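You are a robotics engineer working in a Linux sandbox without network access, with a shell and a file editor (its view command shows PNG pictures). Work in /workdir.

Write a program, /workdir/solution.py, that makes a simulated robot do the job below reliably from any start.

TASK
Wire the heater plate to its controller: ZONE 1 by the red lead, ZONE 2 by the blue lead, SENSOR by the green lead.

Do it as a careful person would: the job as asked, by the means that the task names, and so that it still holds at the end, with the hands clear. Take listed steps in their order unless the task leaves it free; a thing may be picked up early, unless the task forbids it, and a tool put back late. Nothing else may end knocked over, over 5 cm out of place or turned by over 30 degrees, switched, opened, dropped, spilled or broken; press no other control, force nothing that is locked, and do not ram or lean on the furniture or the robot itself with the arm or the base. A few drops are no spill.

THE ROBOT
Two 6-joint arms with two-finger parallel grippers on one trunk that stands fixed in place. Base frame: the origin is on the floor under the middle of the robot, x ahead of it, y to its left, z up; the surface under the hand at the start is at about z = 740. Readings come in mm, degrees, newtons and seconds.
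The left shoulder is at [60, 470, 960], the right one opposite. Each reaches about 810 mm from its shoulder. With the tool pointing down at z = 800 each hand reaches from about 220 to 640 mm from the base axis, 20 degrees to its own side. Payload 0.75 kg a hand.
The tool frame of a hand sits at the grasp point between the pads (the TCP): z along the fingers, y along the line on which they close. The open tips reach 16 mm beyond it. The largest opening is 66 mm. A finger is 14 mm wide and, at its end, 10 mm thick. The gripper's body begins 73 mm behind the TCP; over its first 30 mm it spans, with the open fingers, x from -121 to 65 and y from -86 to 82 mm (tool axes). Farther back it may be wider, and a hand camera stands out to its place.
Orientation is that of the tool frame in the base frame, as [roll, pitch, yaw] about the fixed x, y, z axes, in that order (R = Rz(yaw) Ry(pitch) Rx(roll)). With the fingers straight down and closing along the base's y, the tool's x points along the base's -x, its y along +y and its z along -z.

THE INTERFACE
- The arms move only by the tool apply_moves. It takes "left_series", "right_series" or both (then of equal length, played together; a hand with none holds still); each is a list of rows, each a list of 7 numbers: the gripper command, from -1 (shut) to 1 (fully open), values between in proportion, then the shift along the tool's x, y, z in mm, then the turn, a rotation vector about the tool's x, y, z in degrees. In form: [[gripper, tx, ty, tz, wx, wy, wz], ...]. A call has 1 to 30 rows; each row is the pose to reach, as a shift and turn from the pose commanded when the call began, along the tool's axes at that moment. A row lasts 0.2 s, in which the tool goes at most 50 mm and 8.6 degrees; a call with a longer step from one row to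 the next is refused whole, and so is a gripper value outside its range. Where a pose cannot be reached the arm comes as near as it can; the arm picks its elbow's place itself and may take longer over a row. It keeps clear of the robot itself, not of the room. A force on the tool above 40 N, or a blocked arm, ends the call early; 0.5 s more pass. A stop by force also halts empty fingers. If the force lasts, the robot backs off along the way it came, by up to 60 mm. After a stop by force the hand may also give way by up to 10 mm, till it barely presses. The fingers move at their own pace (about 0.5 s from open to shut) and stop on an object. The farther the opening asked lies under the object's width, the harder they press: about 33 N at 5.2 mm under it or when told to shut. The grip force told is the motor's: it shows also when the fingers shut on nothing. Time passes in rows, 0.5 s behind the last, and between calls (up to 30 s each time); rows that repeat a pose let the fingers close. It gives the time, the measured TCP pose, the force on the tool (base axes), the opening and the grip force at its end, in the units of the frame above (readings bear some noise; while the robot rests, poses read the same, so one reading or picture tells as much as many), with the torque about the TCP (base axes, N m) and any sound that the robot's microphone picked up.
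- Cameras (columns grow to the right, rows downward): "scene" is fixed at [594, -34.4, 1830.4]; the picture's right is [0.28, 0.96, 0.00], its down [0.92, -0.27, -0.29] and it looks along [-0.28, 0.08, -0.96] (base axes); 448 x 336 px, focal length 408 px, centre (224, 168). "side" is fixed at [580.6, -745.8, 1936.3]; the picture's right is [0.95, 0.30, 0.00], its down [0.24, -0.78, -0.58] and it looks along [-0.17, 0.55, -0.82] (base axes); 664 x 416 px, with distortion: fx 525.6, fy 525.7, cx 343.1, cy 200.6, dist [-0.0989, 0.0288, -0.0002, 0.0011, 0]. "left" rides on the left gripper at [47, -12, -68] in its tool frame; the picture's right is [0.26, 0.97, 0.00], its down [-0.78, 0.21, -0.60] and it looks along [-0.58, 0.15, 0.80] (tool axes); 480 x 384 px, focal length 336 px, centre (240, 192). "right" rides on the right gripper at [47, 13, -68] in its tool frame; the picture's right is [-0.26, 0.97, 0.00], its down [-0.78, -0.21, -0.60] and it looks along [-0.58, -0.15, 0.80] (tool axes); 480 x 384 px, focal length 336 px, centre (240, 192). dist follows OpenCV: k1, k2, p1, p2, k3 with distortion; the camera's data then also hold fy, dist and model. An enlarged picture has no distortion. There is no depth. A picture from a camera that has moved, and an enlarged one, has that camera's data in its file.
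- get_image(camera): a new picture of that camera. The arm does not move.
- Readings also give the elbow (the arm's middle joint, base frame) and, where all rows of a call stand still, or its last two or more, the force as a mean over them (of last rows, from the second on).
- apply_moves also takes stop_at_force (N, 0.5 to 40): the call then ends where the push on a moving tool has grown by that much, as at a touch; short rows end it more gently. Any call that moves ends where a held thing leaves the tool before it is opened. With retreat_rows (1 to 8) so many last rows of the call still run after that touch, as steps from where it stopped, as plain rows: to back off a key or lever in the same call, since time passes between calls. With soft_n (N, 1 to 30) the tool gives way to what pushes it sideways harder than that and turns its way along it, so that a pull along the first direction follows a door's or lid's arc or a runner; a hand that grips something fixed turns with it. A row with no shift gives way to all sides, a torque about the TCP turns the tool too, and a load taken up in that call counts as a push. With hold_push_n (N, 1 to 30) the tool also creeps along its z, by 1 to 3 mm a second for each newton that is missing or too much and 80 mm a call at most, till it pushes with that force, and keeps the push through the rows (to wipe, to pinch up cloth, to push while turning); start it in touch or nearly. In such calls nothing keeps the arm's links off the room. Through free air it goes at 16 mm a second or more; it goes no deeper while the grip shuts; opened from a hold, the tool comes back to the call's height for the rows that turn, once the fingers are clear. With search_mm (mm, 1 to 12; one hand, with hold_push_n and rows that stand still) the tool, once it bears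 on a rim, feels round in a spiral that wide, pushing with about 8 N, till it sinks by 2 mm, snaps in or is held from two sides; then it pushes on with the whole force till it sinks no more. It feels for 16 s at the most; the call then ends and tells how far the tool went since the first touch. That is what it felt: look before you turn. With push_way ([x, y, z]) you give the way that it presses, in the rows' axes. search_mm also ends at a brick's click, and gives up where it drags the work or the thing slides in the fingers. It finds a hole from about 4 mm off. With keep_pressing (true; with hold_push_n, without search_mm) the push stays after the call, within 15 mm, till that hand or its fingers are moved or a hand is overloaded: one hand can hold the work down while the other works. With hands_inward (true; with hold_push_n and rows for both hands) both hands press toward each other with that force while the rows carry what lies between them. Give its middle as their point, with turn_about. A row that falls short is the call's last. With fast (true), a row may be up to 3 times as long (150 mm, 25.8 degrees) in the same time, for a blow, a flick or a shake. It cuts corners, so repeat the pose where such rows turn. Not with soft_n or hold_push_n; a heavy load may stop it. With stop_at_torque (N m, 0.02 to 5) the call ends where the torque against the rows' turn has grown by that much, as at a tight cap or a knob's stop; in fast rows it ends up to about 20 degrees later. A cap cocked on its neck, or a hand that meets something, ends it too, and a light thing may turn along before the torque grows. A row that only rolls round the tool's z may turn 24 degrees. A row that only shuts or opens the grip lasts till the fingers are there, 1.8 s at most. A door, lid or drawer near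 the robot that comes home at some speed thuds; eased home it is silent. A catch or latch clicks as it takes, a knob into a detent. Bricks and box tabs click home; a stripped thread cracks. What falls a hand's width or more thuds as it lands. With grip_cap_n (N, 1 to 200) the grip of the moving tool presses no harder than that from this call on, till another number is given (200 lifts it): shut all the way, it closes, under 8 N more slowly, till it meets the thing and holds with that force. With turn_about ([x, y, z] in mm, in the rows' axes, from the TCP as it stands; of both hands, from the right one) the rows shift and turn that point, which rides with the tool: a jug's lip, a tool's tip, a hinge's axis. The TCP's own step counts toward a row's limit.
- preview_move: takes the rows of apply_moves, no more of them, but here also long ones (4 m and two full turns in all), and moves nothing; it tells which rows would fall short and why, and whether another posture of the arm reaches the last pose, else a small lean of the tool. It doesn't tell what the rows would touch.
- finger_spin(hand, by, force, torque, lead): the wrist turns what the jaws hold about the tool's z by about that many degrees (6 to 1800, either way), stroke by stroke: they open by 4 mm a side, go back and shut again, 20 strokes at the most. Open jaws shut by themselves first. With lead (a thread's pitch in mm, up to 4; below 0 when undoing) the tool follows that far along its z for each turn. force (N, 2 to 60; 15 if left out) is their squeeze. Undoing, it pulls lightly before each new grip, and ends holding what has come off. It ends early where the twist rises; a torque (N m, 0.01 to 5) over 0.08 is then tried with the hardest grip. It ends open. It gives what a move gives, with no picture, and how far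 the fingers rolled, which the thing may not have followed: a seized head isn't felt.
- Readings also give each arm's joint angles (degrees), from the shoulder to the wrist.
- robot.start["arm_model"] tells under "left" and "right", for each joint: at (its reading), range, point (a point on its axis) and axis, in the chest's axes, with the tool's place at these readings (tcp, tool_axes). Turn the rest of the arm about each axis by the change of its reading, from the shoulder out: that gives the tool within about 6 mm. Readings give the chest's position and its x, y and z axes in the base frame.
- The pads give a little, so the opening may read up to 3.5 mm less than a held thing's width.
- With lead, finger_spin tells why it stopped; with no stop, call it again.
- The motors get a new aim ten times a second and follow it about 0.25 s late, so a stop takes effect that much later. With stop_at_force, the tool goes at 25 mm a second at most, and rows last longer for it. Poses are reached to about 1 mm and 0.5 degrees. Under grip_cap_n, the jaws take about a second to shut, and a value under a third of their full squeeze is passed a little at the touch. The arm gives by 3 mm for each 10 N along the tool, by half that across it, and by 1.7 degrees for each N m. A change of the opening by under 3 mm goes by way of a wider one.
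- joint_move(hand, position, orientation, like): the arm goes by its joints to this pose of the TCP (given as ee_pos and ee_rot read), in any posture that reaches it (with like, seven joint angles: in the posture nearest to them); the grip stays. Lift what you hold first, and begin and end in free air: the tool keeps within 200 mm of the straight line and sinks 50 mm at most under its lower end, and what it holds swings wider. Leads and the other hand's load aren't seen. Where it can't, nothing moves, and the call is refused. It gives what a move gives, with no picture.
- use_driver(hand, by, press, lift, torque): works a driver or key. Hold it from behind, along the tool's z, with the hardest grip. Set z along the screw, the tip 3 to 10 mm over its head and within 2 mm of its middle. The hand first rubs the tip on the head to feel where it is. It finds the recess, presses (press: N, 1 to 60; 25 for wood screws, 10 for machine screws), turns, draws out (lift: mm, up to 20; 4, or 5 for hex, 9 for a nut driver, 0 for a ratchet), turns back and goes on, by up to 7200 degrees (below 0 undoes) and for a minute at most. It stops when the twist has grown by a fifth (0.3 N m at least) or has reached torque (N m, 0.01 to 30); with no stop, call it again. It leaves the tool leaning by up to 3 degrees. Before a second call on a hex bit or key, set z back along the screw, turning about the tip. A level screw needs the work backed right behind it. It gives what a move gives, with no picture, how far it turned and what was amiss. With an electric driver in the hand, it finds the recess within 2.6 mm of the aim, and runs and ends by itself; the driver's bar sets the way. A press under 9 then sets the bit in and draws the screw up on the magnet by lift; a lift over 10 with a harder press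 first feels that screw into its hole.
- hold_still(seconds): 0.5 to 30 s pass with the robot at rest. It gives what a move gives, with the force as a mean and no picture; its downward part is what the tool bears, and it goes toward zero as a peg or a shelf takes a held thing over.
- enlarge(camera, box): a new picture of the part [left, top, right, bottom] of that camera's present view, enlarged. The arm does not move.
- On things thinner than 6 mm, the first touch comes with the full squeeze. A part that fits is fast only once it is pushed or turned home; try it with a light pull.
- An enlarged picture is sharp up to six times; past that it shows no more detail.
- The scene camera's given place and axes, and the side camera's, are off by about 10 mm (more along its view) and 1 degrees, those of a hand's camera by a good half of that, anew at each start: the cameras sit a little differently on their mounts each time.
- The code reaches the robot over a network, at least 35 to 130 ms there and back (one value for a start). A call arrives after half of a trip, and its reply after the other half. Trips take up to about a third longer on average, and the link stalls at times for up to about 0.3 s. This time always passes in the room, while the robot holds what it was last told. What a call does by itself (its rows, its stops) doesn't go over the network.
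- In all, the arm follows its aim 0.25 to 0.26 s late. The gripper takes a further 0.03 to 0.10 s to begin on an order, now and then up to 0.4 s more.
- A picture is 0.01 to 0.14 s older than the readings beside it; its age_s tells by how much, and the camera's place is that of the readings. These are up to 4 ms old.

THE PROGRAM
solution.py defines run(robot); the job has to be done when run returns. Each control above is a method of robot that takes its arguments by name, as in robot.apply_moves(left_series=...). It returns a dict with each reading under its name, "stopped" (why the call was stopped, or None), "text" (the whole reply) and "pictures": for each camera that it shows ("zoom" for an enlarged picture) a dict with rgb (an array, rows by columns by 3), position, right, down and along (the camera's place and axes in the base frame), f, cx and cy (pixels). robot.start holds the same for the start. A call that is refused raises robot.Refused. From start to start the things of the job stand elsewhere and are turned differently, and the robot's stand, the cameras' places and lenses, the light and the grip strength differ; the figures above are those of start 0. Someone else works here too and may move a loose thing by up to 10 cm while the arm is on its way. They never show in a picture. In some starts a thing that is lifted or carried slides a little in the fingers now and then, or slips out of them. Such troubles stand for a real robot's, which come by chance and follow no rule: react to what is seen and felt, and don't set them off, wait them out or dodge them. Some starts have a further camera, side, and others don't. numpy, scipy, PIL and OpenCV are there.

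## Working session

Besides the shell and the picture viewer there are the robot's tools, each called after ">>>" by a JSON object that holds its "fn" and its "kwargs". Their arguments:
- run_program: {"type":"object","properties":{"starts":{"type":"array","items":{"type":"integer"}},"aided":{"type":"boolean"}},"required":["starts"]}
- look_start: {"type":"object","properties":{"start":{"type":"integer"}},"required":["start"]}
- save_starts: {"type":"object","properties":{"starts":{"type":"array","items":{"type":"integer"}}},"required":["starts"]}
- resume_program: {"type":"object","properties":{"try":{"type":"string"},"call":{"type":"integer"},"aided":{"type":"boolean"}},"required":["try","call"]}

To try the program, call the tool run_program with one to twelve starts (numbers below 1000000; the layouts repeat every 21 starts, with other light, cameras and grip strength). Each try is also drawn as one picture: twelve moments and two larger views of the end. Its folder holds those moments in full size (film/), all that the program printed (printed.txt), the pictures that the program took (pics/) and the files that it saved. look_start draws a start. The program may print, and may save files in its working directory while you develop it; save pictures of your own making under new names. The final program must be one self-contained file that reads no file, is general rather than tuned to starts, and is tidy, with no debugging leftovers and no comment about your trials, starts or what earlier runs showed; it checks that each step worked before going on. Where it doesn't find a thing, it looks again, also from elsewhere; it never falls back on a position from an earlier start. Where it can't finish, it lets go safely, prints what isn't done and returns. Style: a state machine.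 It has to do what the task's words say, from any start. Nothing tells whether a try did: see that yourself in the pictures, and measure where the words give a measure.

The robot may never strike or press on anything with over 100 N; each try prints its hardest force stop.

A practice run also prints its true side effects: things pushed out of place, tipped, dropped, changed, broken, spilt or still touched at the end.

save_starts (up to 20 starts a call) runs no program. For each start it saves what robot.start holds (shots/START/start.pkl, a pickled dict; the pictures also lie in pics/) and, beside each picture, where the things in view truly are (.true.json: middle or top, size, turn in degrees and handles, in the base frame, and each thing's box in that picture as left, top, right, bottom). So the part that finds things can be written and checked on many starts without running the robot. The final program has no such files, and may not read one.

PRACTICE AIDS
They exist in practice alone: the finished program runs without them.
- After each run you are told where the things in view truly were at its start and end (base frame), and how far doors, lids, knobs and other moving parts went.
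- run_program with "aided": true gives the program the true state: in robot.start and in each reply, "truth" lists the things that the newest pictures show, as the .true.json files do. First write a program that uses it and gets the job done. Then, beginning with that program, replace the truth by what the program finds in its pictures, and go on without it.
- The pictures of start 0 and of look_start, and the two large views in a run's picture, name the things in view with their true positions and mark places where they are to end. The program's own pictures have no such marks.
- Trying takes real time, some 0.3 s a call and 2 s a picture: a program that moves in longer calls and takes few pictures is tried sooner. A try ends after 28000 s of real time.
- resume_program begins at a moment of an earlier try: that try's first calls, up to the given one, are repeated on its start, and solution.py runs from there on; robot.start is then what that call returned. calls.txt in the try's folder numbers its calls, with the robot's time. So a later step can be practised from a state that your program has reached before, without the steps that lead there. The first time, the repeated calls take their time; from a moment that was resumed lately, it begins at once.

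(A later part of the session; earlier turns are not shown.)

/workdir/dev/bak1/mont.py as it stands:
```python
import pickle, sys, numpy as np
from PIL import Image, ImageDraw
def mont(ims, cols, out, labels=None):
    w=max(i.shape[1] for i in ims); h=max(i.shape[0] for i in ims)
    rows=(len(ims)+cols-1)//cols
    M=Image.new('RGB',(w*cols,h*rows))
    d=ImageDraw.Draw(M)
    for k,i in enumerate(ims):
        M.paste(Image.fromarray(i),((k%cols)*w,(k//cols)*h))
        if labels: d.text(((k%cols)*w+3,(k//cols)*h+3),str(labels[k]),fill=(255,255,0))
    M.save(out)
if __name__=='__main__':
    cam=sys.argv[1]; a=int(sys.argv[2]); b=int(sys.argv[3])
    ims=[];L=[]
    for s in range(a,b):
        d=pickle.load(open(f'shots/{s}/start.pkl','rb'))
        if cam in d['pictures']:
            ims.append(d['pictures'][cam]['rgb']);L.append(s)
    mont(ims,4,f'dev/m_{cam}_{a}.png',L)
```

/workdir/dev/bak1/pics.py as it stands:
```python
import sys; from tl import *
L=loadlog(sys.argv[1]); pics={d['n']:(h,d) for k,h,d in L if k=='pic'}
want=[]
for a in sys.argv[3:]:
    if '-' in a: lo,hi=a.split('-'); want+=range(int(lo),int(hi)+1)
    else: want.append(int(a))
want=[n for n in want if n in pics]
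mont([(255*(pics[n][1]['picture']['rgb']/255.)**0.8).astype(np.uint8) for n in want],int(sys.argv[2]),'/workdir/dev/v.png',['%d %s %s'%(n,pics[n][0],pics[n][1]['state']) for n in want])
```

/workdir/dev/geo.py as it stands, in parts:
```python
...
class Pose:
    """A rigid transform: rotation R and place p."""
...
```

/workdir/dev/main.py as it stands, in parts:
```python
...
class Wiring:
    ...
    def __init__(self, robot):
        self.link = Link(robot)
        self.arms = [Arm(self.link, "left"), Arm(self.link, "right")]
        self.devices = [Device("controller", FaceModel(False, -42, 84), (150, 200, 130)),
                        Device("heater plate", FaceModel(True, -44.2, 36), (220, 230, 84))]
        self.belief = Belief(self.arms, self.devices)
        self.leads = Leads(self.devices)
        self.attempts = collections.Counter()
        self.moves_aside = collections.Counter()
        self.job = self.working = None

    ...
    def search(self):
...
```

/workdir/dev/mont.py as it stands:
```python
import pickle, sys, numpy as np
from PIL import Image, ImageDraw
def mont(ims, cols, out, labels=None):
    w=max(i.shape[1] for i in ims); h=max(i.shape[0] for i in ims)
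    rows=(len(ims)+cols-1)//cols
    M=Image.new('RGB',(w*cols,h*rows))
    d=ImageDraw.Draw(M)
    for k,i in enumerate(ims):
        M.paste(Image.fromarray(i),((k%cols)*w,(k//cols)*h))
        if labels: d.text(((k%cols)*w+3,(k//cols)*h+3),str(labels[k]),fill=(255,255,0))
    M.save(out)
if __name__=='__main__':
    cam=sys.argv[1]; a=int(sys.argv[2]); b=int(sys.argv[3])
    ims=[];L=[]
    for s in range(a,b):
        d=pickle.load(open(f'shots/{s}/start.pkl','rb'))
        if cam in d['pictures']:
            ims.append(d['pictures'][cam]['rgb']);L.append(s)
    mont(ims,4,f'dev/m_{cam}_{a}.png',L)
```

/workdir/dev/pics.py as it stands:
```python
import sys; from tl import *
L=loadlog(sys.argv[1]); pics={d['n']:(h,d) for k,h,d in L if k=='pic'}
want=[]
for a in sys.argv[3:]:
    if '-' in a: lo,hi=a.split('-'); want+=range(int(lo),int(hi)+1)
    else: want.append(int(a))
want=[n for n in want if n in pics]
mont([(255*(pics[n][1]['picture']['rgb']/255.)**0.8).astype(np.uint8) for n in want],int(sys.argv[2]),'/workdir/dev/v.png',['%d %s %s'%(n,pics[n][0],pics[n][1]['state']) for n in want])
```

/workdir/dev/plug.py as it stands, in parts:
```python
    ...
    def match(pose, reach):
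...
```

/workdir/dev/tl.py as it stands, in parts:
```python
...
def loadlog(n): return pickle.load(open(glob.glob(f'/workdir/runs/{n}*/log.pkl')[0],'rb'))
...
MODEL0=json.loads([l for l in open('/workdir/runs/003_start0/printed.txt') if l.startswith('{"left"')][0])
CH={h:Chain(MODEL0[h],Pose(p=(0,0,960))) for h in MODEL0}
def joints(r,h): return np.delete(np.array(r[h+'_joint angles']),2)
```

```bash
cd /workdir/dev; cat ../runs/018_start9/log.txt | sed -E 's/ +/ /g; s/\[ /[/g; s/heater plate/H/; s/controller/C/; s/ True//' | cut -c1-170 | sed -n 1,125p
```

```text
CALIBRATE 0s call 0
 mount [53.2 -12.7 -76.7] [0.3 0.4 -0.1] 0.96
 mount [44.2 14.1 -65.1] [-0.4 0.3 0.6] 0.96
READ_FACES 9s call 2
 #0 face 194/200 [514. 98.9 784.5] 8.3 err [-0. 0.1 1.8] [0.7 -0.1 -0.6]
 #1 face 275/275 [479.8 -157.4 784.5] -3.2 err [0. -0.4 4.7] [-1.8 0.3 1.5]
SURVEY 20s call 7
 #2 loose {'r': [(535, -342, -41)], 'g': [(282, -324, -49)]}
 #3 loose {'r': [(528, -332, -43)], 'b': [(373, -332, -51)], 'g': [(273, -305, -49)]}
 mount [44.1 14.1 -65.1] [-0. 0.1 0. ] 0.96
 #4 loose {'r': [(462, 214, 58)], 'b': [(390, 221, 48)], 'g': [(280, 246, 49)]}
 #5 loose {'g': [(274, 247, 50)]}
 mount [53.1 -12.3 -76.8] [0.1 0.1 0.1] 1.0
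CHOOSE 36s call 16
PLAN 36s call 16 red H 
LOCATE 36s call 16
 #6 loose {'r': [(531, -341, -42)], 'b': [(365, -337, -51)], 'g': [(258, -309, -49)]}
PLAN 48s call 19 red H 
HOVER 48s call 19 right [16 0 12 180] (array([350., -210.]), -28)
 #7 plug [523.6 -316.5 748.9] y-40.0 t-3.4 miss [48. -31.8 92.3] T[533. -321. 749.] y-41 t0
DESCEND 53s call 22
 #8 plug [528.7 -318.7 752.4] y-39.3 t-4.6 miss [-0.6 -7.3 33. ] T[533. -321. 749.] y-41 t0
 #9 plug [530.6 -318.2 754. ] y-39.4 t-4.4 miss [-0.4 1.2 13.4] T[533. -321. 749.] y-41 t0
 #10 plug [530.8 -318.1 753.4] y-38.7 t-4.7 miss [-2.8 -1.7 3.3] T[533. -321. 749.] y-41 t0
 #11 plug [530.7 -318. 753.2] y-38.7 t-4.9 miss [1.8 1.3 3.8] T[533. -321. 749.] y-41 t0
 #12 plug [530.5 -317.8 753.2] y-38.4 t-5.3 miss [-0.3 0.7 3.6] T[533. -321. 749.] y-41 t0
GRIP 62s call 33
 width 16.5
 #13 held 16.5 [0.2 0.2 0.2] [0. -1.5 -1. ] q0.61 T[530. -320. 783.] y-40 t-1
SET_DOWN 64s call 36
PLAN 75s call 40 red H 
LOCATE 75s call 40
 #14 loose {'r': [(342, -259, -50)]}
PLAN 84s call 44 red H 
HOVER 84s call 44 right [22 0 0 0] None
 #15 plug [337.7 -238.5 758.1] y-51.0 t4.1 miss [-53.1 -8.1 84.4] T[330. -222. 753.] y-41 t11
DESCEND 91s call 47
 #16 plug [337.1 -235.1 757.5] y-50.9 t7.5 miss [-1.5 -1.9 38. ] T[330. -222. 753.] y-41 t11
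 #17 plug [337. -235.6 757.7] y-53.4 t11.7 miss [0.6 1.5 18.8] T[330. -223. 751.] y-42 t12
 #18 plug [339.3 -239.7 759.9] y-51.6 t13.0 miss [-3.4 2.7 5.1] T[332. -228. 753.] y-44 t11
 heard None stopped in row 12 (right hand): the force on the tool passed its limit at 40 N (the readin
 !! Stopped stopped in row 12 (right hand): the force on the tool passed its limit at 40 N (the readings are from after the stop); the commanded pose is now the measured 
RECOVER 105s call 55 red H 
PLAN 109s call 58 red H 
LOCATE 109s call 58
 #19 loose {'r': [(335, -271, -61)]}
PLAN 115s call 61 red H 
HOVER 115s call 61 right [22 -16 0 0] None
 #20 plug [335.3 -251.1 758.5] y-61.3 t4.7 miss [-48.5 5.6 80.7] T[331. -235. 752.] y-51 t10
PLAN 121s call 64 blue H ASIDE
LOCATE 121s call 64
 #21 loose {'r': [(335, -263, -59)], 'g': [(282, -328, -48)]}
 #22 loose {'r': [(334, -264, -60)], 'b': [(380, -353, -55)], 'g': [(280, -329, -52)]}
PLAN 136s call 69 blue H ASIDE
HOVER 136s call 69 right [28 0 0 0] (array([470., -360.]), 55)
 #23 plug [383.5 -340.7 754.4] y-54.8 t2.6 miss [-74.6 -10.6 75.7] T[376. -321. 749.] y-53 t0
DESCEND 145s call 72
 #24 plug [382.1 -334.8 754.6] y-54.4 t3.3 miss [-5.6 -2.3 33.5] T[376. -321. 749.] y-53 t0
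 #25 plug [386.3 -333.3 754.4] y-55.8 t3.5 miss [-1. 6.1 23. ] T[380. -320. 749.] y-55 t0
 heard None stopped in row 12 (right hand): the force on the tool passed its limit at 40 N (the readin
 !! Stopped stopped in row 12 (right hand): the force on the tool passed its limit at 40 N (the readings are from after the stop); the commanded pose is now the measured 
RECOVER 155s call 78 blue H ASIDE
PLAN 160s call 81 blue H ASIDE
LOCATE 160s call 81
 #26 loose {'r': [(334, -264, -60)], 'g': [(281, -327, -49)]}
 #27 loose {'r': [(332, -263, -61)], 'b': [(383, -351, -56)], 'g': [(279, -326, -49)]}
PLAN 175s call 86 blue H ASIDE
HOVER 175s call 86 right [22 16 0 0] (array([470., -360.]), 55)
 #28 plug [387.4 -340.2 751.6] y-55.9 t2.3 miss [-66.1 -26.8 83.7] T[380. -321. 749.] y-54 t0
DESCEND 184s call 89
 #29 plug [385.6 -334.6 752.3] y-55.9 t2.7 miss [-3.2 -2.2 34.8] T[380. -321. 749.] y-54 t0
 #30 plug [389.3 -333.5 752.5] y-57.5 t2.8 miss [-0.6 3.7 22.1] T[383. -320. 749.] y-56 t0
 heard None stopped in row 11 (right hand): the force on the tool passed its limit at 40 N (the readin
 !! Stopped stopped in row 11 (right hand): the force on the tool passed its limit at 40 N (the readings are from after the stop); the commanded pose is now the measured 
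RECOVER 194s call 95 blue H ASIDE
PLAN 198s call 98 blue H ASIDE
LOCATE 198s call 98
 #31 loose {'r': [(332, -264, -60)], 'b': [(391, -348, -52)], 'g': [(278, -327, -49)]}
PLAN 206s call 101 blue H ASIDE
HOVER 206s call 101 right [22 0 12 0] (array([470., -360.]), 55)
 #32 plug [398. -338.6 752.3] y-53.1 t3.1 miss [-67.3 -29.4 81.1] T[388. -319. 749.] y-51 t0
DESCEND 214s call 104
 #33 plug [396.3 -333. 752.3] y-52.9 t3.1 miss [-2.8 -4.2 36.2] T[388. -319. 749.] y-51 t0
 #34 plug [398.1 -330. 753.1] y-50.6 t3.6 miss [3.1 -3.4 12. ] T[390. -317. 749.] y-49 t0
 #35 plug [401.9 -328.9 754.6] y-49.3 t2.9 miss [-4.1 -0.6 6. ] T[392. -316. 749.] y-48 t0
 heard None stopped in row 10 (right hand): the force on the tool passed its limit at 50 N (the readin
 !! Stopped stopped in row 10 (right hand): the force on the tool passed its limit at 50 N (the readings are from after the stop); the commanded pose is now the measured 
RECOVER 227s call 112 blue H ASIDE
PLAN 230s call 115 blue H ASIDE
CHOOSE 230s call 115
PLAN 230s call 115 red H 
LOCATE 230s call 115
 #36 loose {'r': [(337, -271, -60)]}
PLAN 236s call 118 red H 
HOVER 236s call 118 right [22 0 0 0] None
 #37 plug [336.4 -254.5 755.1] y-60.3 t5.3 miss [-52.9 -5.7 83.2] T[330. -237. 750.] y-55 t7
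DESCEND 243s call 121 ('blue', np.float64(1.0))
 #38 plug [336.7 -250.8 755.2] y-59.6 t8.3 miss [-2.1 -11.8 37.4] T[330. -237. 750.] y-55 t7
 #39 plug [337.6 -249.3 756.3] y-59.3 t10.1 miss [4.8 -11.4 21.3] T[330. -237. 750.] y-55 t7
 #40 plug [336.7 -249.1 756.4] y-58.8 t11.9 miss [2.7 1.2 24.5] T[330. -237. 750.] y-55 t7
 #41 plug [339.5 -248.4 757.2] y-57.1 t10.8 miss [3.6 -4.1 10.7] T[333. -237. 750.] y-53 t7
 #42 plug [340.3 -247.7 757.1] y-57.4 t10.4 miss [2.2 -1.4 6.6] T[333. -237. 750.] y-53 t7
 heard None stopped in row 11 (right hand): the force on the tool passed its limit at 40 N (the readin
 !! Stopped stopped in row 11 (right hand): the force on the tool passed its limit at 40 N (the readings are from after the stop); the commanded pose is now the measured 
RECOVER 262s call 134 red H 
PLAN 267s call 137 red H 
LOCATE 267s call 137
 #43 loose {'r': [(342, -265, -59)]}
PLAN 273s call 140 red H 
HOVER 273s call 140 right [22 -16 0 0] None
 #44 plug [341.1 -248.5 756. ] y-59.1 t4.4 miss [-53.2 9.8 81.8] T[337. -232. 750.] y-53 t7
DESCEND 279s call 143 ('blue', np.float64(1.0))
 #45 plug [341.7 -244.9 755.4] y-58.4 t6.7 miss [-1.8 -12.1 38.7] T[337. -232. 750.] y-53 t7
 #46 plug [342.1 -243.4 755.9] y-57.6 t8.7 miss [2.6 -10.1 22.3] T[337. -232. 750.] y-53 t7
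 #47 plug [342.1 -243.5 756.4] y-57.8 t9.7 miss [4. 2.2 23.2] T[337. -232. 750.] y-53 t7
 #48 plug [342.4 -243.1 756.7] y-55.9 t9.3 miss [1.9 -4.3 7.7] T[338. -232. 750.] y-53 t5
 #49 plug [345.6 -241.4 756.8] y-57.1 t11.1 miss [-0.8 -0.4 6.6] T[341. -230. 750.] y-54 t8
 #50 plug [348.1 -242.5 757.4] y-56.4 t11.5 miss [-1.6 0. 6.8] T[343. -232. 750.] y-53 t8
 heard None stopped in row 10 (right hand): the force on the tool passed its limit at 40 N (the readin
 !! Stopped stopped in row 10 (right hand): the force on the tool passed its limit at 40 N (the readings are from after the stop); the commanded pose is now the measured 
RECOVER 301s call 158 red H 
PLAN 304s call 161 red H 
LOCATE 304s call 161
 #51 loose {'r': [(347, -271, -63)]}
PLAN 313s call 164 red H 
```

```bash
cd /workdir/dev; python3 pics.py 018_start9 4 14-18 22-25 163-165
```

```text
(no output)
```

View /workdir/dev/v.png

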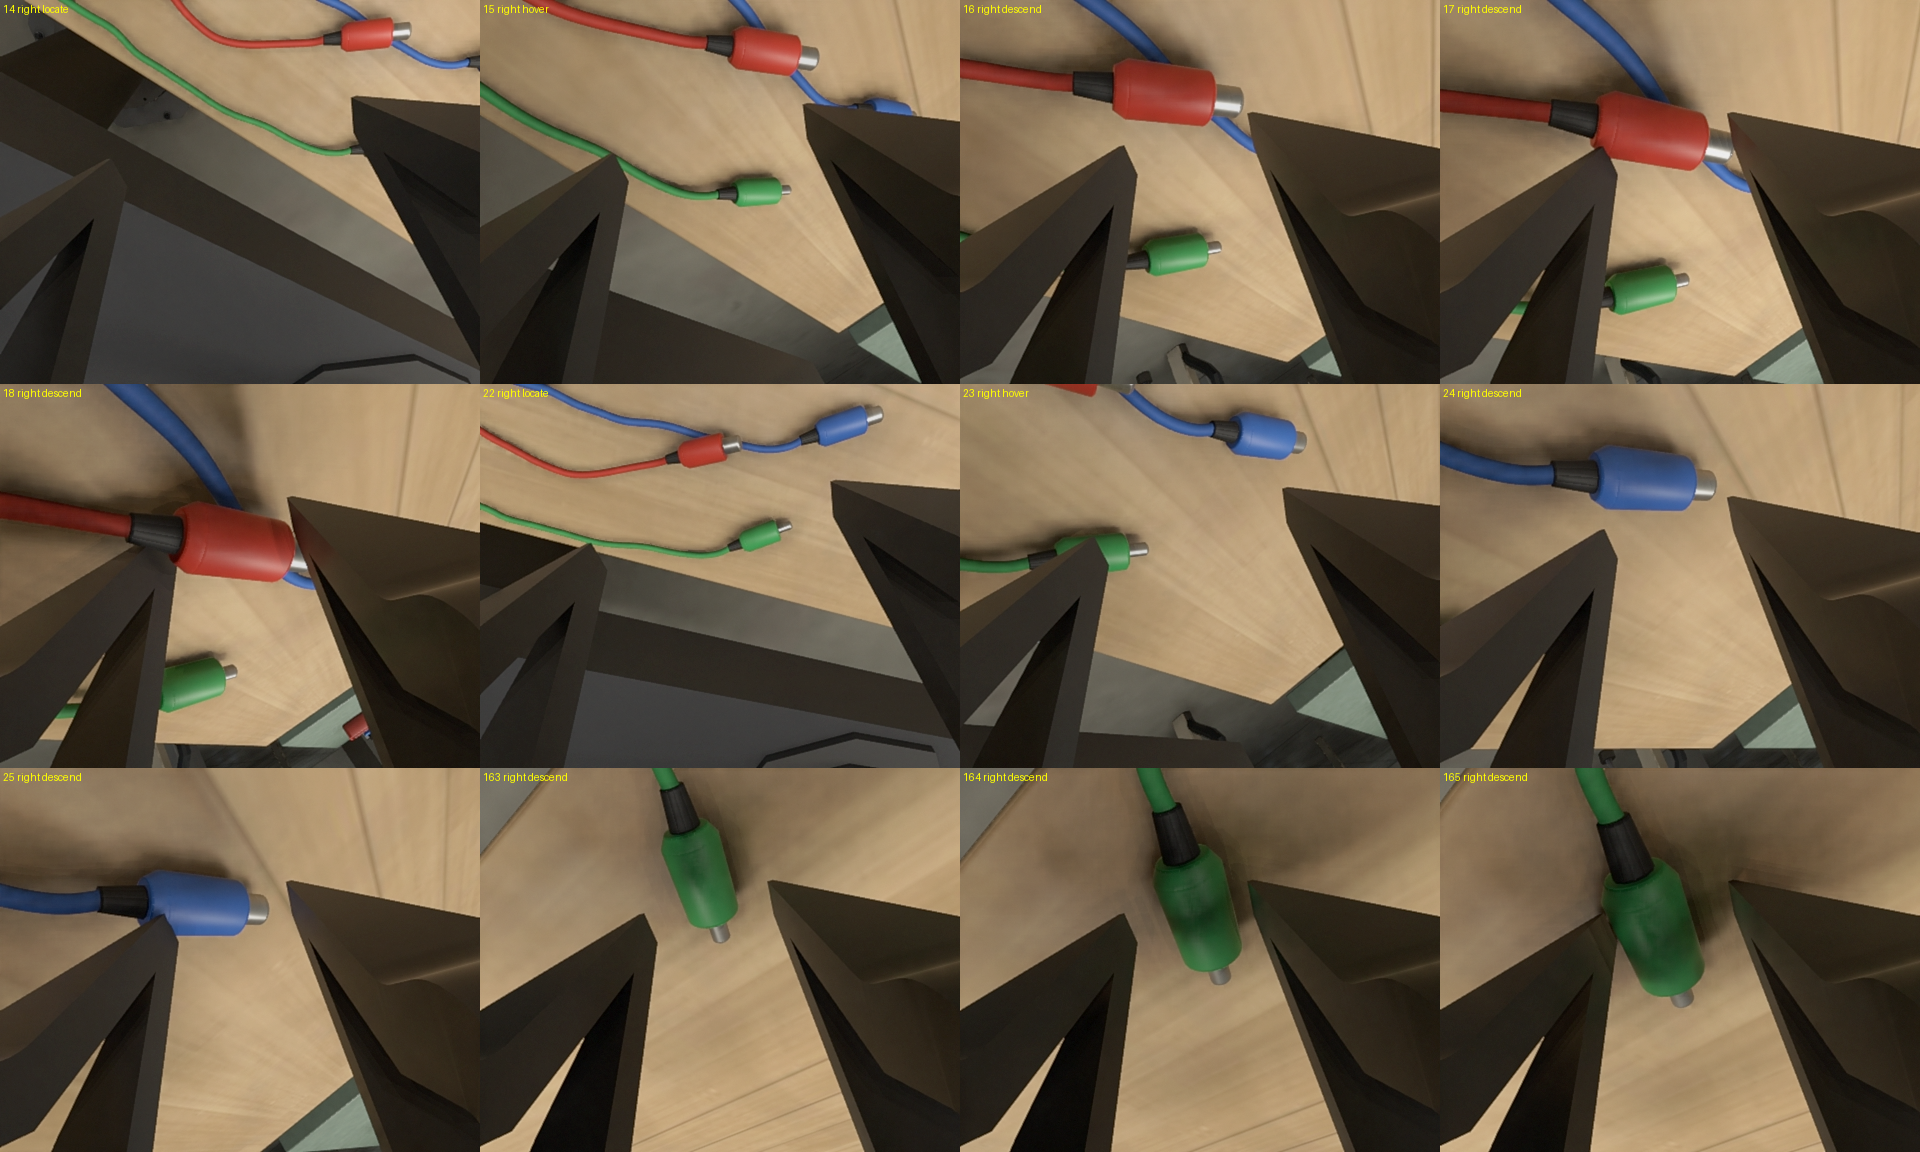

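```bash
cd /workdir/dev; cat tl.py; python3 - <<'E'
from tl import *
L=loadlog('018_start9')
for k,h,d in L:
    if k=='pic' and (d['n'] in range(5,26) or d['n'] in range(159,167)):
        T=Pose(*d['tool']); print('PIC',d['n'],d['state'],h,d['q'],T.p,'hd %.0f'%(T@Pose(np.diag([-1.,1,-1]))).yaw, d['plug'] and 'plug %.0f'%Pose(*d['plug']).yaw)
    if k=='pic': n=d['n']
    if k=='move' and 'n' in dir() and n in (13,14,15,16): print('  move',d['state'],d['q0'],d['aims'][-1],d['q'])
print(MODEL0['right']['range'])
E
```

```text
# offline helpers
import pickle, sys, glob, json
sys.path.insert(0,'/workdir/dev')
for f in ('geo','hand','plug','face','kin'):
    try: exec(compile(open(f'/workdir/dev/{f}.py').read(),f'/workdir/dev/{f}.py','exec'))
    except FileNotFoundError: pass
from mont import mont
np.set_printoptions(precision=2, suppress=True, linewidth=200)
def campose(P):
    R=np.array([P['right'],P['down'],P['along']]).T
    return Pose(Rotation.from_matrix(R).as_matrix(),P['position'])
def toolpose(st,h): return Pose(Rotation.from_euler('xyz',st[h+'_ee_rot'],degrees=True).as_matrix(),st[h+'_ee_pos'])
def loadlog(n): return pickle.load(open(glob.glob(f'/workdir/runs/{n}*/log.pkl')[0],'rb'))
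def dots(im,px,c,s=1):
    for p in px:
        if abs(p).max()<3000: cv2.circle(im,tuple(int(v) for v in np.round(((p+.5)*s-.5)*16)),12,c,-1,cv2.LINE_AA,4)
def draw_plug(im,v,pose,s=1):
    for o,c in ((BARREL,(255,255,0)),(BOOT,(0,255,255)),(PIN,(255,0,255))):
        dots(im,v.project(pose(silhouette(v,pose,o,50)[0])),c,s)
MODEL0=json.loads([l for l in open('/workdir/runs/003_start0/printed.txt') if l.startswith('{"left"')][0])
CH={h:Chain(MODEL0[h],Pose(p=(0,0,960))) for h in MODEL0}
def joints(r,h): return np.delete(np.array(r[h+'_joint angles']),2)
PIC 5 survey left [ 17.3  -2.7  90.3   6.5 111.7  17.8] [ 320.15  367.34 1088.71] hd -0 None
PIC 6 locate right [  15.4   23.7   79.2   -6.4   69.5 -129. ] [ 541.97 -358.96  950.86] hd 144 plug -43
PIC 7 hover right [   2.    36.6   79.9   23.7   67.7 -148.7] [ 544.56 -378.85  850.15] hd 141 plug -43
PIC 8 descend right [   7.4   41.8   82.2   26.6   62.6 -149.3] [ 526.34 -329.46  797.26] hd 144 plug -40
PIC 9 descend right [   7.8   45.4   79.5   28.    62.3 -150.3] [ 532.46 -321.57  779.33] hd 144 plug -39
PIC 10 descend right [   7.8   46.3   80.2   28.4   61.4 -150.7] [ 528.46 -321.73  768.8 ] hd 144 plug -39
PIC 11 descend right [   7.7   46.9   78.9   28.2   61.6 -151.3] [ 533.96 -322.23  768.77] hd 145 plug -39
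PIC 12 descend right [   7.8   47.1   78.6   28.1   62.5 -150.9] [ 531.75 -321.24  768.71] hd 145 plug -39
PIC 13 grip right [   7.8   43.6   78.6   27.1   66.3 -148.7] [ 529.22 -321.72  799.69] hd 145 plug -38
  move set_down [   7.8   43.6   78.6   27.1   66.3 -148.7] [  35.5    28.21  108.17   20.93   53.52 -132.79] [  35.4   26.6  108.4   19.8   53.2 -131.9]
  move set_down [  35.4   26.6  108.4   19.8   53.2 -131.9] [  35.5    33.5   107.19   22.55   48.39 -135.37] [  34.9   31.9  107.3   22.3   49.5 -135.8]
  move set_down [  34.7   31.8  107.3   22.4   49.7 -135.9] [  32.57   23.24  103.54   19.05   60.57 -132.57] [  33.    24.9  104.4   19.4   59.4 -132.3]
  move locate [  33.    24.9  104.4   19.4   59.4 -132.3] [  55.5     9.38  101.87   -0.85   69.71 -175.25] [  55.8   10.3  101.5   -1.4   70.2 -174.6]
PIC 14 locate right [  55.8   10.3  101.5   -1.5   70.2 -174.5] [ 279.74 -155.45  937.48] hd -131 plug -28
  move hover [  55.8   10.3  101.5   -1.6   70.2 -174.8] [  60.88   21.14  111.67  -23.26   60.75 -175.25] [  60.7   19.9  110.   -22.2   62.5 -175.6]
PIC 15 hover right [  60.7   19.9  110.   -22.2   62.5 -175.6] [ 291.46 -194.36  848.31] hd -115 plug -51
  move descend [  60.9   20.1  110.3  -22.6   62.  -175.4] [  55.38   27.22  113.18  -30.8    54.84 -174.75] [  55.2   25.9  112.4  -29.8   55.6 -175.4]
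PIC 16 descend right [  55.2   25.9  112.4  -29.8   55.6 -175.4] [ 328.37 -227.45  804.4 ] hd -114 plug -51
  move descend [  55.2   25.9  112.4  -29.8   55.6 -175.4] [  56.2    31.67  112.64  -35.39   53.92 -174.75] [  56.5   29.8  112.1  -35.2   54.5 -174.8]
PIC 17 descend right [  56.5   29.8  112.1  -35.2   54.5 -174.8] [ 332.89 -227.6   785.31] hd -109 plug -51
PIC 18 descend right [  57.5   34.   109.5  -37.4   58.  -176.2] [ 334.98 -229.91  773.05] hd -107 plug -53
PIC 19 locate right [  48.    13.2   95.3    0.6   73.6 -175.2] [ 328.54 -168.81  947.62] hd -139 plug -52
PIC 20 hover right [  55.5   25.7  101.   -16.3   70.7 -174.3] [ 312.6  -195.92  844.61] hd -126 plug -61
PIC 21 locate right [  38.8    2.1  112.3   -0.1   67.3 -175.3] [ 323.38 -258.74  937.96] hd -147 plug -52
PIC 22 locate right [  38.6    8.1  104.6   -1.1   69.1 -175.3] [ 352.68 -241.02  937.16] hd -147 plug -52
PIC 23 hover right [  51.6   17.2  120.3  -32.3   57.5 -174.2] [ 326.66 -278.56  836.4 ] hd -118 plug -55
PIC 24 descend right [  41.8   23.6  121.4  -41.7   49.1 -175.3] [ 372.49 -325.44  797.47] hd -116 plug -55
PIC 25 descend right [  41.1   26.3  119.9  -45.2   47.2 -175.3] [ 386.72 -323.11  786.97] hd -114 plug -54
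PIC 159 align left [45.3 46.6 72.3 -0.2 35.4 55.9] [487.55  37.04 797.06] hd 15 plug 51
PIC 160 verify left [45.2 40.1 71.7 -1.1 43.2 56.5] [485.59  44.03 857.97] hd 15 plug 51
PIC 161 locate right [ 57.3  -8.3 123.4   0.2  65.7  91.8] [ 219.77 -232.81  942.72] hd -36 plug -40
PIC 162 hover right [ 45.4  -4.4 138.8  -5.   45.8  72.8] [ 251.31 -303.05  858.68] hd -26 plug -25
PIC 163 descend right [ 41.   10.  138.4  -6.2  31.3  69.5] [ 277.37 -304.21  794.4 ] hd -25 plug -25
PIC 164 descend right [ 40.5  14.4 139.1  -6.6  26.9  70. ] [ 275.1  -308.17  772.05] hd -25 plug -25
PIC 165 descend right [ 41.   17.1 138.4  -9.3  24.3  72.8] [ 280.04 -304.65  761.18] hd -25 plug -25
PIC 166 survey right [ 51.2  20.7  60.2  16.  113.5  53.4] [ 282.41 -123.56 1084.8 ] hd 0 None
[[-175.0, 175.0], [-104.0, 70.0], [0.0, 0.0], [2.0, 178.0], [-175.0, 175.0], [-105.0, 126.0], [-175.0, 175.0]]
```

```bash
cd /workdir/dev; cat ../runs/018_start9/log.txt | sed -E 's/ +/ /g; s/\[ /[/g; s/heater plate/H/; s/controller/C/; s/ True//' | cut -c1-170 | sed -n '/#160 /,/#203/p' | grep -v -E "loose|^PLAN|^LOCATE|^CHOOSE|!!"; python3 - <<'E'
from tl import *
L=loadlog('018_start9')
for k,h,d in L:
    if k=='pic': n=d['n']
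    if k=='move' and 'n' in dir() and n in (162,163,164,165): print(n,'  move',d['state'],d['q0'],d['aims'][-1],d['q'],d['F'],d['ee'])
E
```

```text
 #160 face 65/66 [513.4 101.1 784.5] 9.9 err [0.2 -1.6 0.1] [-0.5 0.1 -2.1]
 #160 socket green [-0.4 -0.2 -0.3] q0.75 T[506. 38. 784.] y10 t1
HOVER 841s call 503 right [4 0 0 0] (array([350., -390.]), -28)
 #162 plug [277.1 -309.2 746.2] y-25.2 t-0.2 miss [-27.3 -5.4 103.5] T[266. -296. 749.] y-24 t0
DESCEND 846s call 506
 #163 plug [275.9 -306.8 750.2] y-25.2 t-0.5 miss [-1.1 3. 35.3] T[266. -296. 749.] y-24 t0
 #164 plug [276.7 -306.4 751.2] y-25.3 t0.3 miss [-1.6 -2.3 11.9] T[266. -296. 749.] y-24 t0
 #165 plug [276.8 -306.7 751.8] y-25.3 t0.4 miss [1.1 3.3 0.4] T[266. -296. 749.] y-24 t0
GRIP 852s call 513
 width 25.5
 heard None stopped in row 1 (right hand): the force on the tool passed its limit at 58 N (the reading
RECOVER 853s call 514 green H 
SURVEY 857s call 517
HOVER 882s call 531 right [4 0 0 0] (array([350., -390.]), -28)
 #171 plug [274.4 -315.5 747.6] y-26.3 t1.1 miss [-27.7 -1.6 103.5] T[263. -302. 750.] y-24 t3
DESCEND 888s call 534
 #172 plug [273.7 -312.6 751.4] y-26.5 t1.5 miss [0.8 1. 35.9] T[263. -302. 750.] y-24 t3
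 #173 plug [274.2 -312.8 752. ] y-26.4 t3.4 miss [-0.9 -1.9 12.4] T[263. -302. 750.] y-24 t3
 #174 plug [275.6 -313.5 753.2] y-26.4 t3.5 miss [-2.3 -2.2 -0.7] T[263. -302. 750.] y-24 t3
GRIP 893s call 541
 width 25.7
 heard None stopped in row 1 (right hand): the force on the tool passed its limit at 43 N (the reading
RECOVER 894s call 542 green H 
SURVEY 900s call 545
HOVER 923s call 558 right [4 0 0 0] (array([350., -390.]), -28)
 #180 plug [269.3 -324.3 746.8] y-29.9 t1.5 miss [-33.4 -3.6 104.9] T[257. -309. 750.] y-27 t4
DESCEND 928s call 561
 #181 plug [268.5 -320.7 751.9] y-30.1 t2.1 miss [3.8 2. 33. ] T[257. -309. 750.] y-27 t4
 #182 plug [269.1 -320.6 752.8] y-30.0 t3.1 miss [-1.2 -2.9 11.3] T[257. -309. 750.] y-27 t4
 #183 plug [270.2 -321.1 753.2] y-30.0 t4.0 miss [-1.5 -0.5 -0.1] T[257. -309. 750.] y-27 t4
GRIP 934s call 568
 width 17.6
 heard None stopped in row 1 (right hand): the force on the tool passed its limit at 45 N (the reading
RECOVER 934s call 569 green H 
SURVEY 938s call 572
HOVER 962s call 585 right [4 0 0 0] (array([350., -390.]), -28)
 #189 plug [264.2 -329.5 747.5] y-30.5 t2.2 miss [-34.9 -2.3 102.7] T[252. -314. 750.] y-28 t5
DESCEND 968s call 588
 #190 plug [263.4 -326.1 752.3] y-30.7 t3.2 miss [3.4 -0.8 34.8] T[252. -314. 750.] y-28 t5
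 #191 plug [264.2 -326.8 752.6] y-30.4 t5.6 miss [-1.6 -1.5 11.9] T[252. -314. 750.] y-28 t5
 #192 plug [265.8 -327.3 753.5] y-30.6 t5.9 miss [-2. -1.9 -0.9] T[252. -314. 750.] y-28 t5
GRIP 973s call 595
 width 25.4
 heard None stopped in row 1 (right hand): the force on the tool passed its limit at 47 N (the reading
RECOVER 974s call 596 green H 
SURVEY 978s call 599
HOVER 1006s call 612 right [28 0 0 180] (array([350., -390.]), -28)
 #198 plug [241.5 -319.4 756.2] y-33.9 t0.8 miss [71.8 -10.6 72.9] T[246. -323. 751.] y-32 t8
DESCEND 1012s call 615
 #199 plug [247.4 -322.6 756.7] y-34.4 t2.2 miss [8.7 -1.1 32.8] T[246. -323. 751.] y-32 t8
 #200 plug [249.1 -322.6 756.3] y-34.2 t2.9 miss [-1.9 -0.9 13.3] T[246. -323. 751.] y-32 t8
 #201 plug [250. -322.5 757.2] y-34.6 t4.0 miss [0.9 1.6 0.3] T[246. -323. 751.] y-32 t8
GRIP 1017s call 622
 width 16.8
 #202 held False 0.1 [-0.8 -0. -0.1] [-0.6 -0.6 -0.4] q0.63 T[248. -336. 750.] y-41 t5
RECOVER 1020s call 625 green H 
 heard None stopped in row 1 (right hand): the held thing left the tool; the commanded pose is now the
RECOVER 1021s call 626 green H 
SURVEY 1025s call 629
162   move descend [ 45.4  -4.2 138.9  -5.   45.6  72.8] [ 40.29  11.19 138.35  -6.93  30.62  69.5 ] [ 41.   10.  138.4  -6.2  31.3  69.5] [-6.2, -4.9, 3.0] [270.8, -300.8, 790.3]
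163   move descend [ 41.   10.  138.4  -6.2  31.3  69.5] [ 40.32  15.52 139.44  -7.26  26.51  70.51] [ 40.5  14.4 139.1  -6.6  26.9  70. ] [2.0, 2.7, 5.4] [268.9, -305.8, 767.7]
164   move descend [ 40.5  14.4 139.1  -6.6  26.9  70. ] [ 41.27  18.08 138.3   -9.76  23.74  73.59] [ 41.   17.1 138.4  -9.3  24.3  72.8] [-6.4, -6.6, 11.5] [274.3, -301.8, 757.6]
165   move recover [ 40.7  16.8 139.2  -9.9  24.7  72.9] [ 40.7  16.8 139.2  -9.9  24.7  72.9] [ 40.7  16.8 139.2 -10.1  24.7  72.9] [-4.0, -4.3, 0.6] [270.7, -308.4, 757.1]
165   move recover [ 40.7  16.8 139.2 -10.4  24.7  73.3] [ 43.24   1.31 137.84  -6.47  40.32  71.57] [ 43.2   2.6 137.9  -6.5  40.4  71.5] [0.7, -2.2, -8.8] [260.6, -300.8, 826.8]
165   move survey [ 43.2   2.6 137.9  -6.5  40.4  71.5] [ 51.75  21.51  58.82  16.81 113.79  54.14] [ 51.2  20.6  60.3  16.1 113.4  53.4] [-9.6, -13.4, -8.9] [275.4, -119.7, 1081.4]
```

```bash
cd /workdir/dev; cat > gs.py <<'E'
import sys,glob,re
from tl import *
rows=[]
for pat in sys.argv[1:]:
  for f in sorted(glob.glob(f'/workdir/runs/{pat}*/log.txt')):
    L=[re.sub(r' +',' ',l.rstrip()).replace('[ ','[').replace(' ]',']') for l in open(f)]
    LG=pickle.load(open(f.replace('.txt','.pkl'),'rb')); F={}; lastF=None
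    for k,h,d in LG:
        if k=='move': lastF=d['F']
        if k=='pic': F[d['n']]=lastF
    for i,l in enumerate(L):
        if l.startswith('HOVER'): g=' '.join(l.split()[4:9]).replace('[','').replace(']','')
        if l.startswith('GRIP'):
            m=re.match(r' #(\d+) plug (\w+) \[(.*?)\] y(\S+) t(\S+) miss \[(.*?)\]',L[i-1])
            if not m: continue
            miss=np.array(m.group(6).split(),float); nx=' '.join(L[i+1:i+4])
            w=float(L[i+1].split()[1]) if 'width' in L[i+1] else -1
            h=re.search(r'held (\w+) (\S+) \[(.*?)\]',nx)
            out='F40' if 'force' in nx else 'LOST' if 'held False' in nx or 'left the' in nx else 'ok' if h else 'W'
            rows.append((out,miss[2],f.split('/')[-2],m.group(1),g,miss,m.group(5),w,F[int(m.group(1))],h and h.group(3)))
for r in sorted(rows,key=lambda r:r[1]):
    if r[0]!='ok' or '-a' in sys.argv: print(*r)
ok=np.array([[r[1],r[8][2],*map(float,r[9].split())] for r in rows if r[0]=='ok'])
print(len(ok),len(rows)); print(np.percentile(ok,[0,5,25,50,75,95,100],axis=0))
for lo in np.arange(-4,5,1.):
    s=[r for r in rows if lo<=r[1]<lo+1]; print(lo,collections.Counter(r[0] for r in s),np.round(np.mean([r[8][2] for r in s]) if s else 0,1))
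E
python3 gs.py 016 017 018
```

```text
F40 -0.9 018_start9 192 right 4 0 0 0 [-2.  -1.9 -0.9] 5.9 25.4 [-2.0, -0.2, 13.1] None
F40 -0.7 018_start9 174 right 4 0 0 0 [-2.3 -2.2 -0.7] 3.5 25.7 [-2.4, -1.3, 12.8] None
LOST -0.5 017_start4 119 left 22 0 0 0 [-0.9 -0.1 -0.5] -3.1 17.2 [-5.3, 6.5, 7.9] 0.9 0. 0.3
F40 -0.4 018_start4 78 left 34 -16 0 0 [ 3.  -0.8 -0.4] -10.4 18.0 [-11.2, 5.5, 5.3] None
LOST -0.2 018_start4 125 right 22 0 0 0 [ 0.3 -1.8 -0.2] 0.9 16.3 [-7.3, -5.1, 9.8] -0.2 0. 0.3
LOST -0.1 016_start3 29 left 34 0 0 0 [ 0.6  0.4 -0.1] 1.6 16.6 [-10.2, 7.7, 6.5] -0.7 0. -0.1
LOST -0.1 018_start17 111 right 16 0 -12 0 [ 2.   0.5 -0.1] -5.4 16.8 [-2.1, -2.4, 4.6] -2. 0. -0.
LOST -0.1 018_start19 31 left 22 0 0 0 [ 0.4  0.2 -0.1] -3.2 17.5 [-5.2, 2.3, 7.2] -0.5 0. -0.2
F40 -0.1 018_start9 183 right 4 0 0 0 [-1.5 -0.5 -0.1] 4.0 17.6 [2.3, 1.2, 6.0] None
F40 -0.0 018_start14 91 left 22 0 0 0 [ 1.3  0.4 -0. ] 0.4 16.4 [-10.4, 2.3, 17.4] None
F40 0.1 018_start17 131 right 10 0 0 0 [-1.5  0.8  0.1] -0.2 23.6 [-3.2, -3.9, 17.3] None
LOST 0.2 018_start17 10 left 22 0 0 0 [-0.  -2.8  0.2] 0.1 17.4 [-7.8, 5.2, 4.9] 0.2 0. 0.2
LOST 0.3 018_start9 201 right 28 0 0 180 [0.9 1.6 0.3] 4.0 16.8 [-6.4, -3.5, 5.3] -0.8 -0. -0.1
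LOST 0.4 018_start19 21 left 22 0 0 0 [0.3 0.3 0.4] -2.4 17.4 [-6.5, 1.8, 5.5] -0.3 0. -0.4
F40 0.4 018_start9 165 right 4 0 0 0 [1.1 3.3 0.4] 0.4 25.5 [-6.4, -6.6, 11.5] None
LOST 1.2 017_start16 43 right 22 0 0 0 [1.9 2.5 1.2] 2.0 16.4 [-7.7, -5.2, 5.5] -2. 0. -1.4
192 208
[[-1.7   3.6  -4.6  -1.9  -5.3 ]
 [-1.04  4.2  -2.65 -0.7  -2.5 ]
 [-0.3   5.07 -0.93 -0.33 -1.  ]
 [ 0.3   5.7   0.15  0.    0.  ]
 [ 1.32  6.72  1.23  0.23  0.6 ]
 [ 2.5  13.02  3.04  0.54  1.24]
 [ 3.6  21.3   7.1   1.2   3.  ]]
-4.0 Counter() 0
-3.0 Counter() 0
-2.0 Counter({'ok': 10}) 6.5
-1.0 Counter({'ok': 57, 'LOST': 5, 'F40': 4}) 6.7
0.0 Counter({'ok': 66, 'F40': 3, 'LOST': 3}) 6.8
1.0 Counter({'ok': 39, 'LOST': 1}) 6.8
2.0 Counter({'ok': 17}) 7.3
3.0 Counter({'ok': 3}) 10.2
4.0 Counter() 0
```

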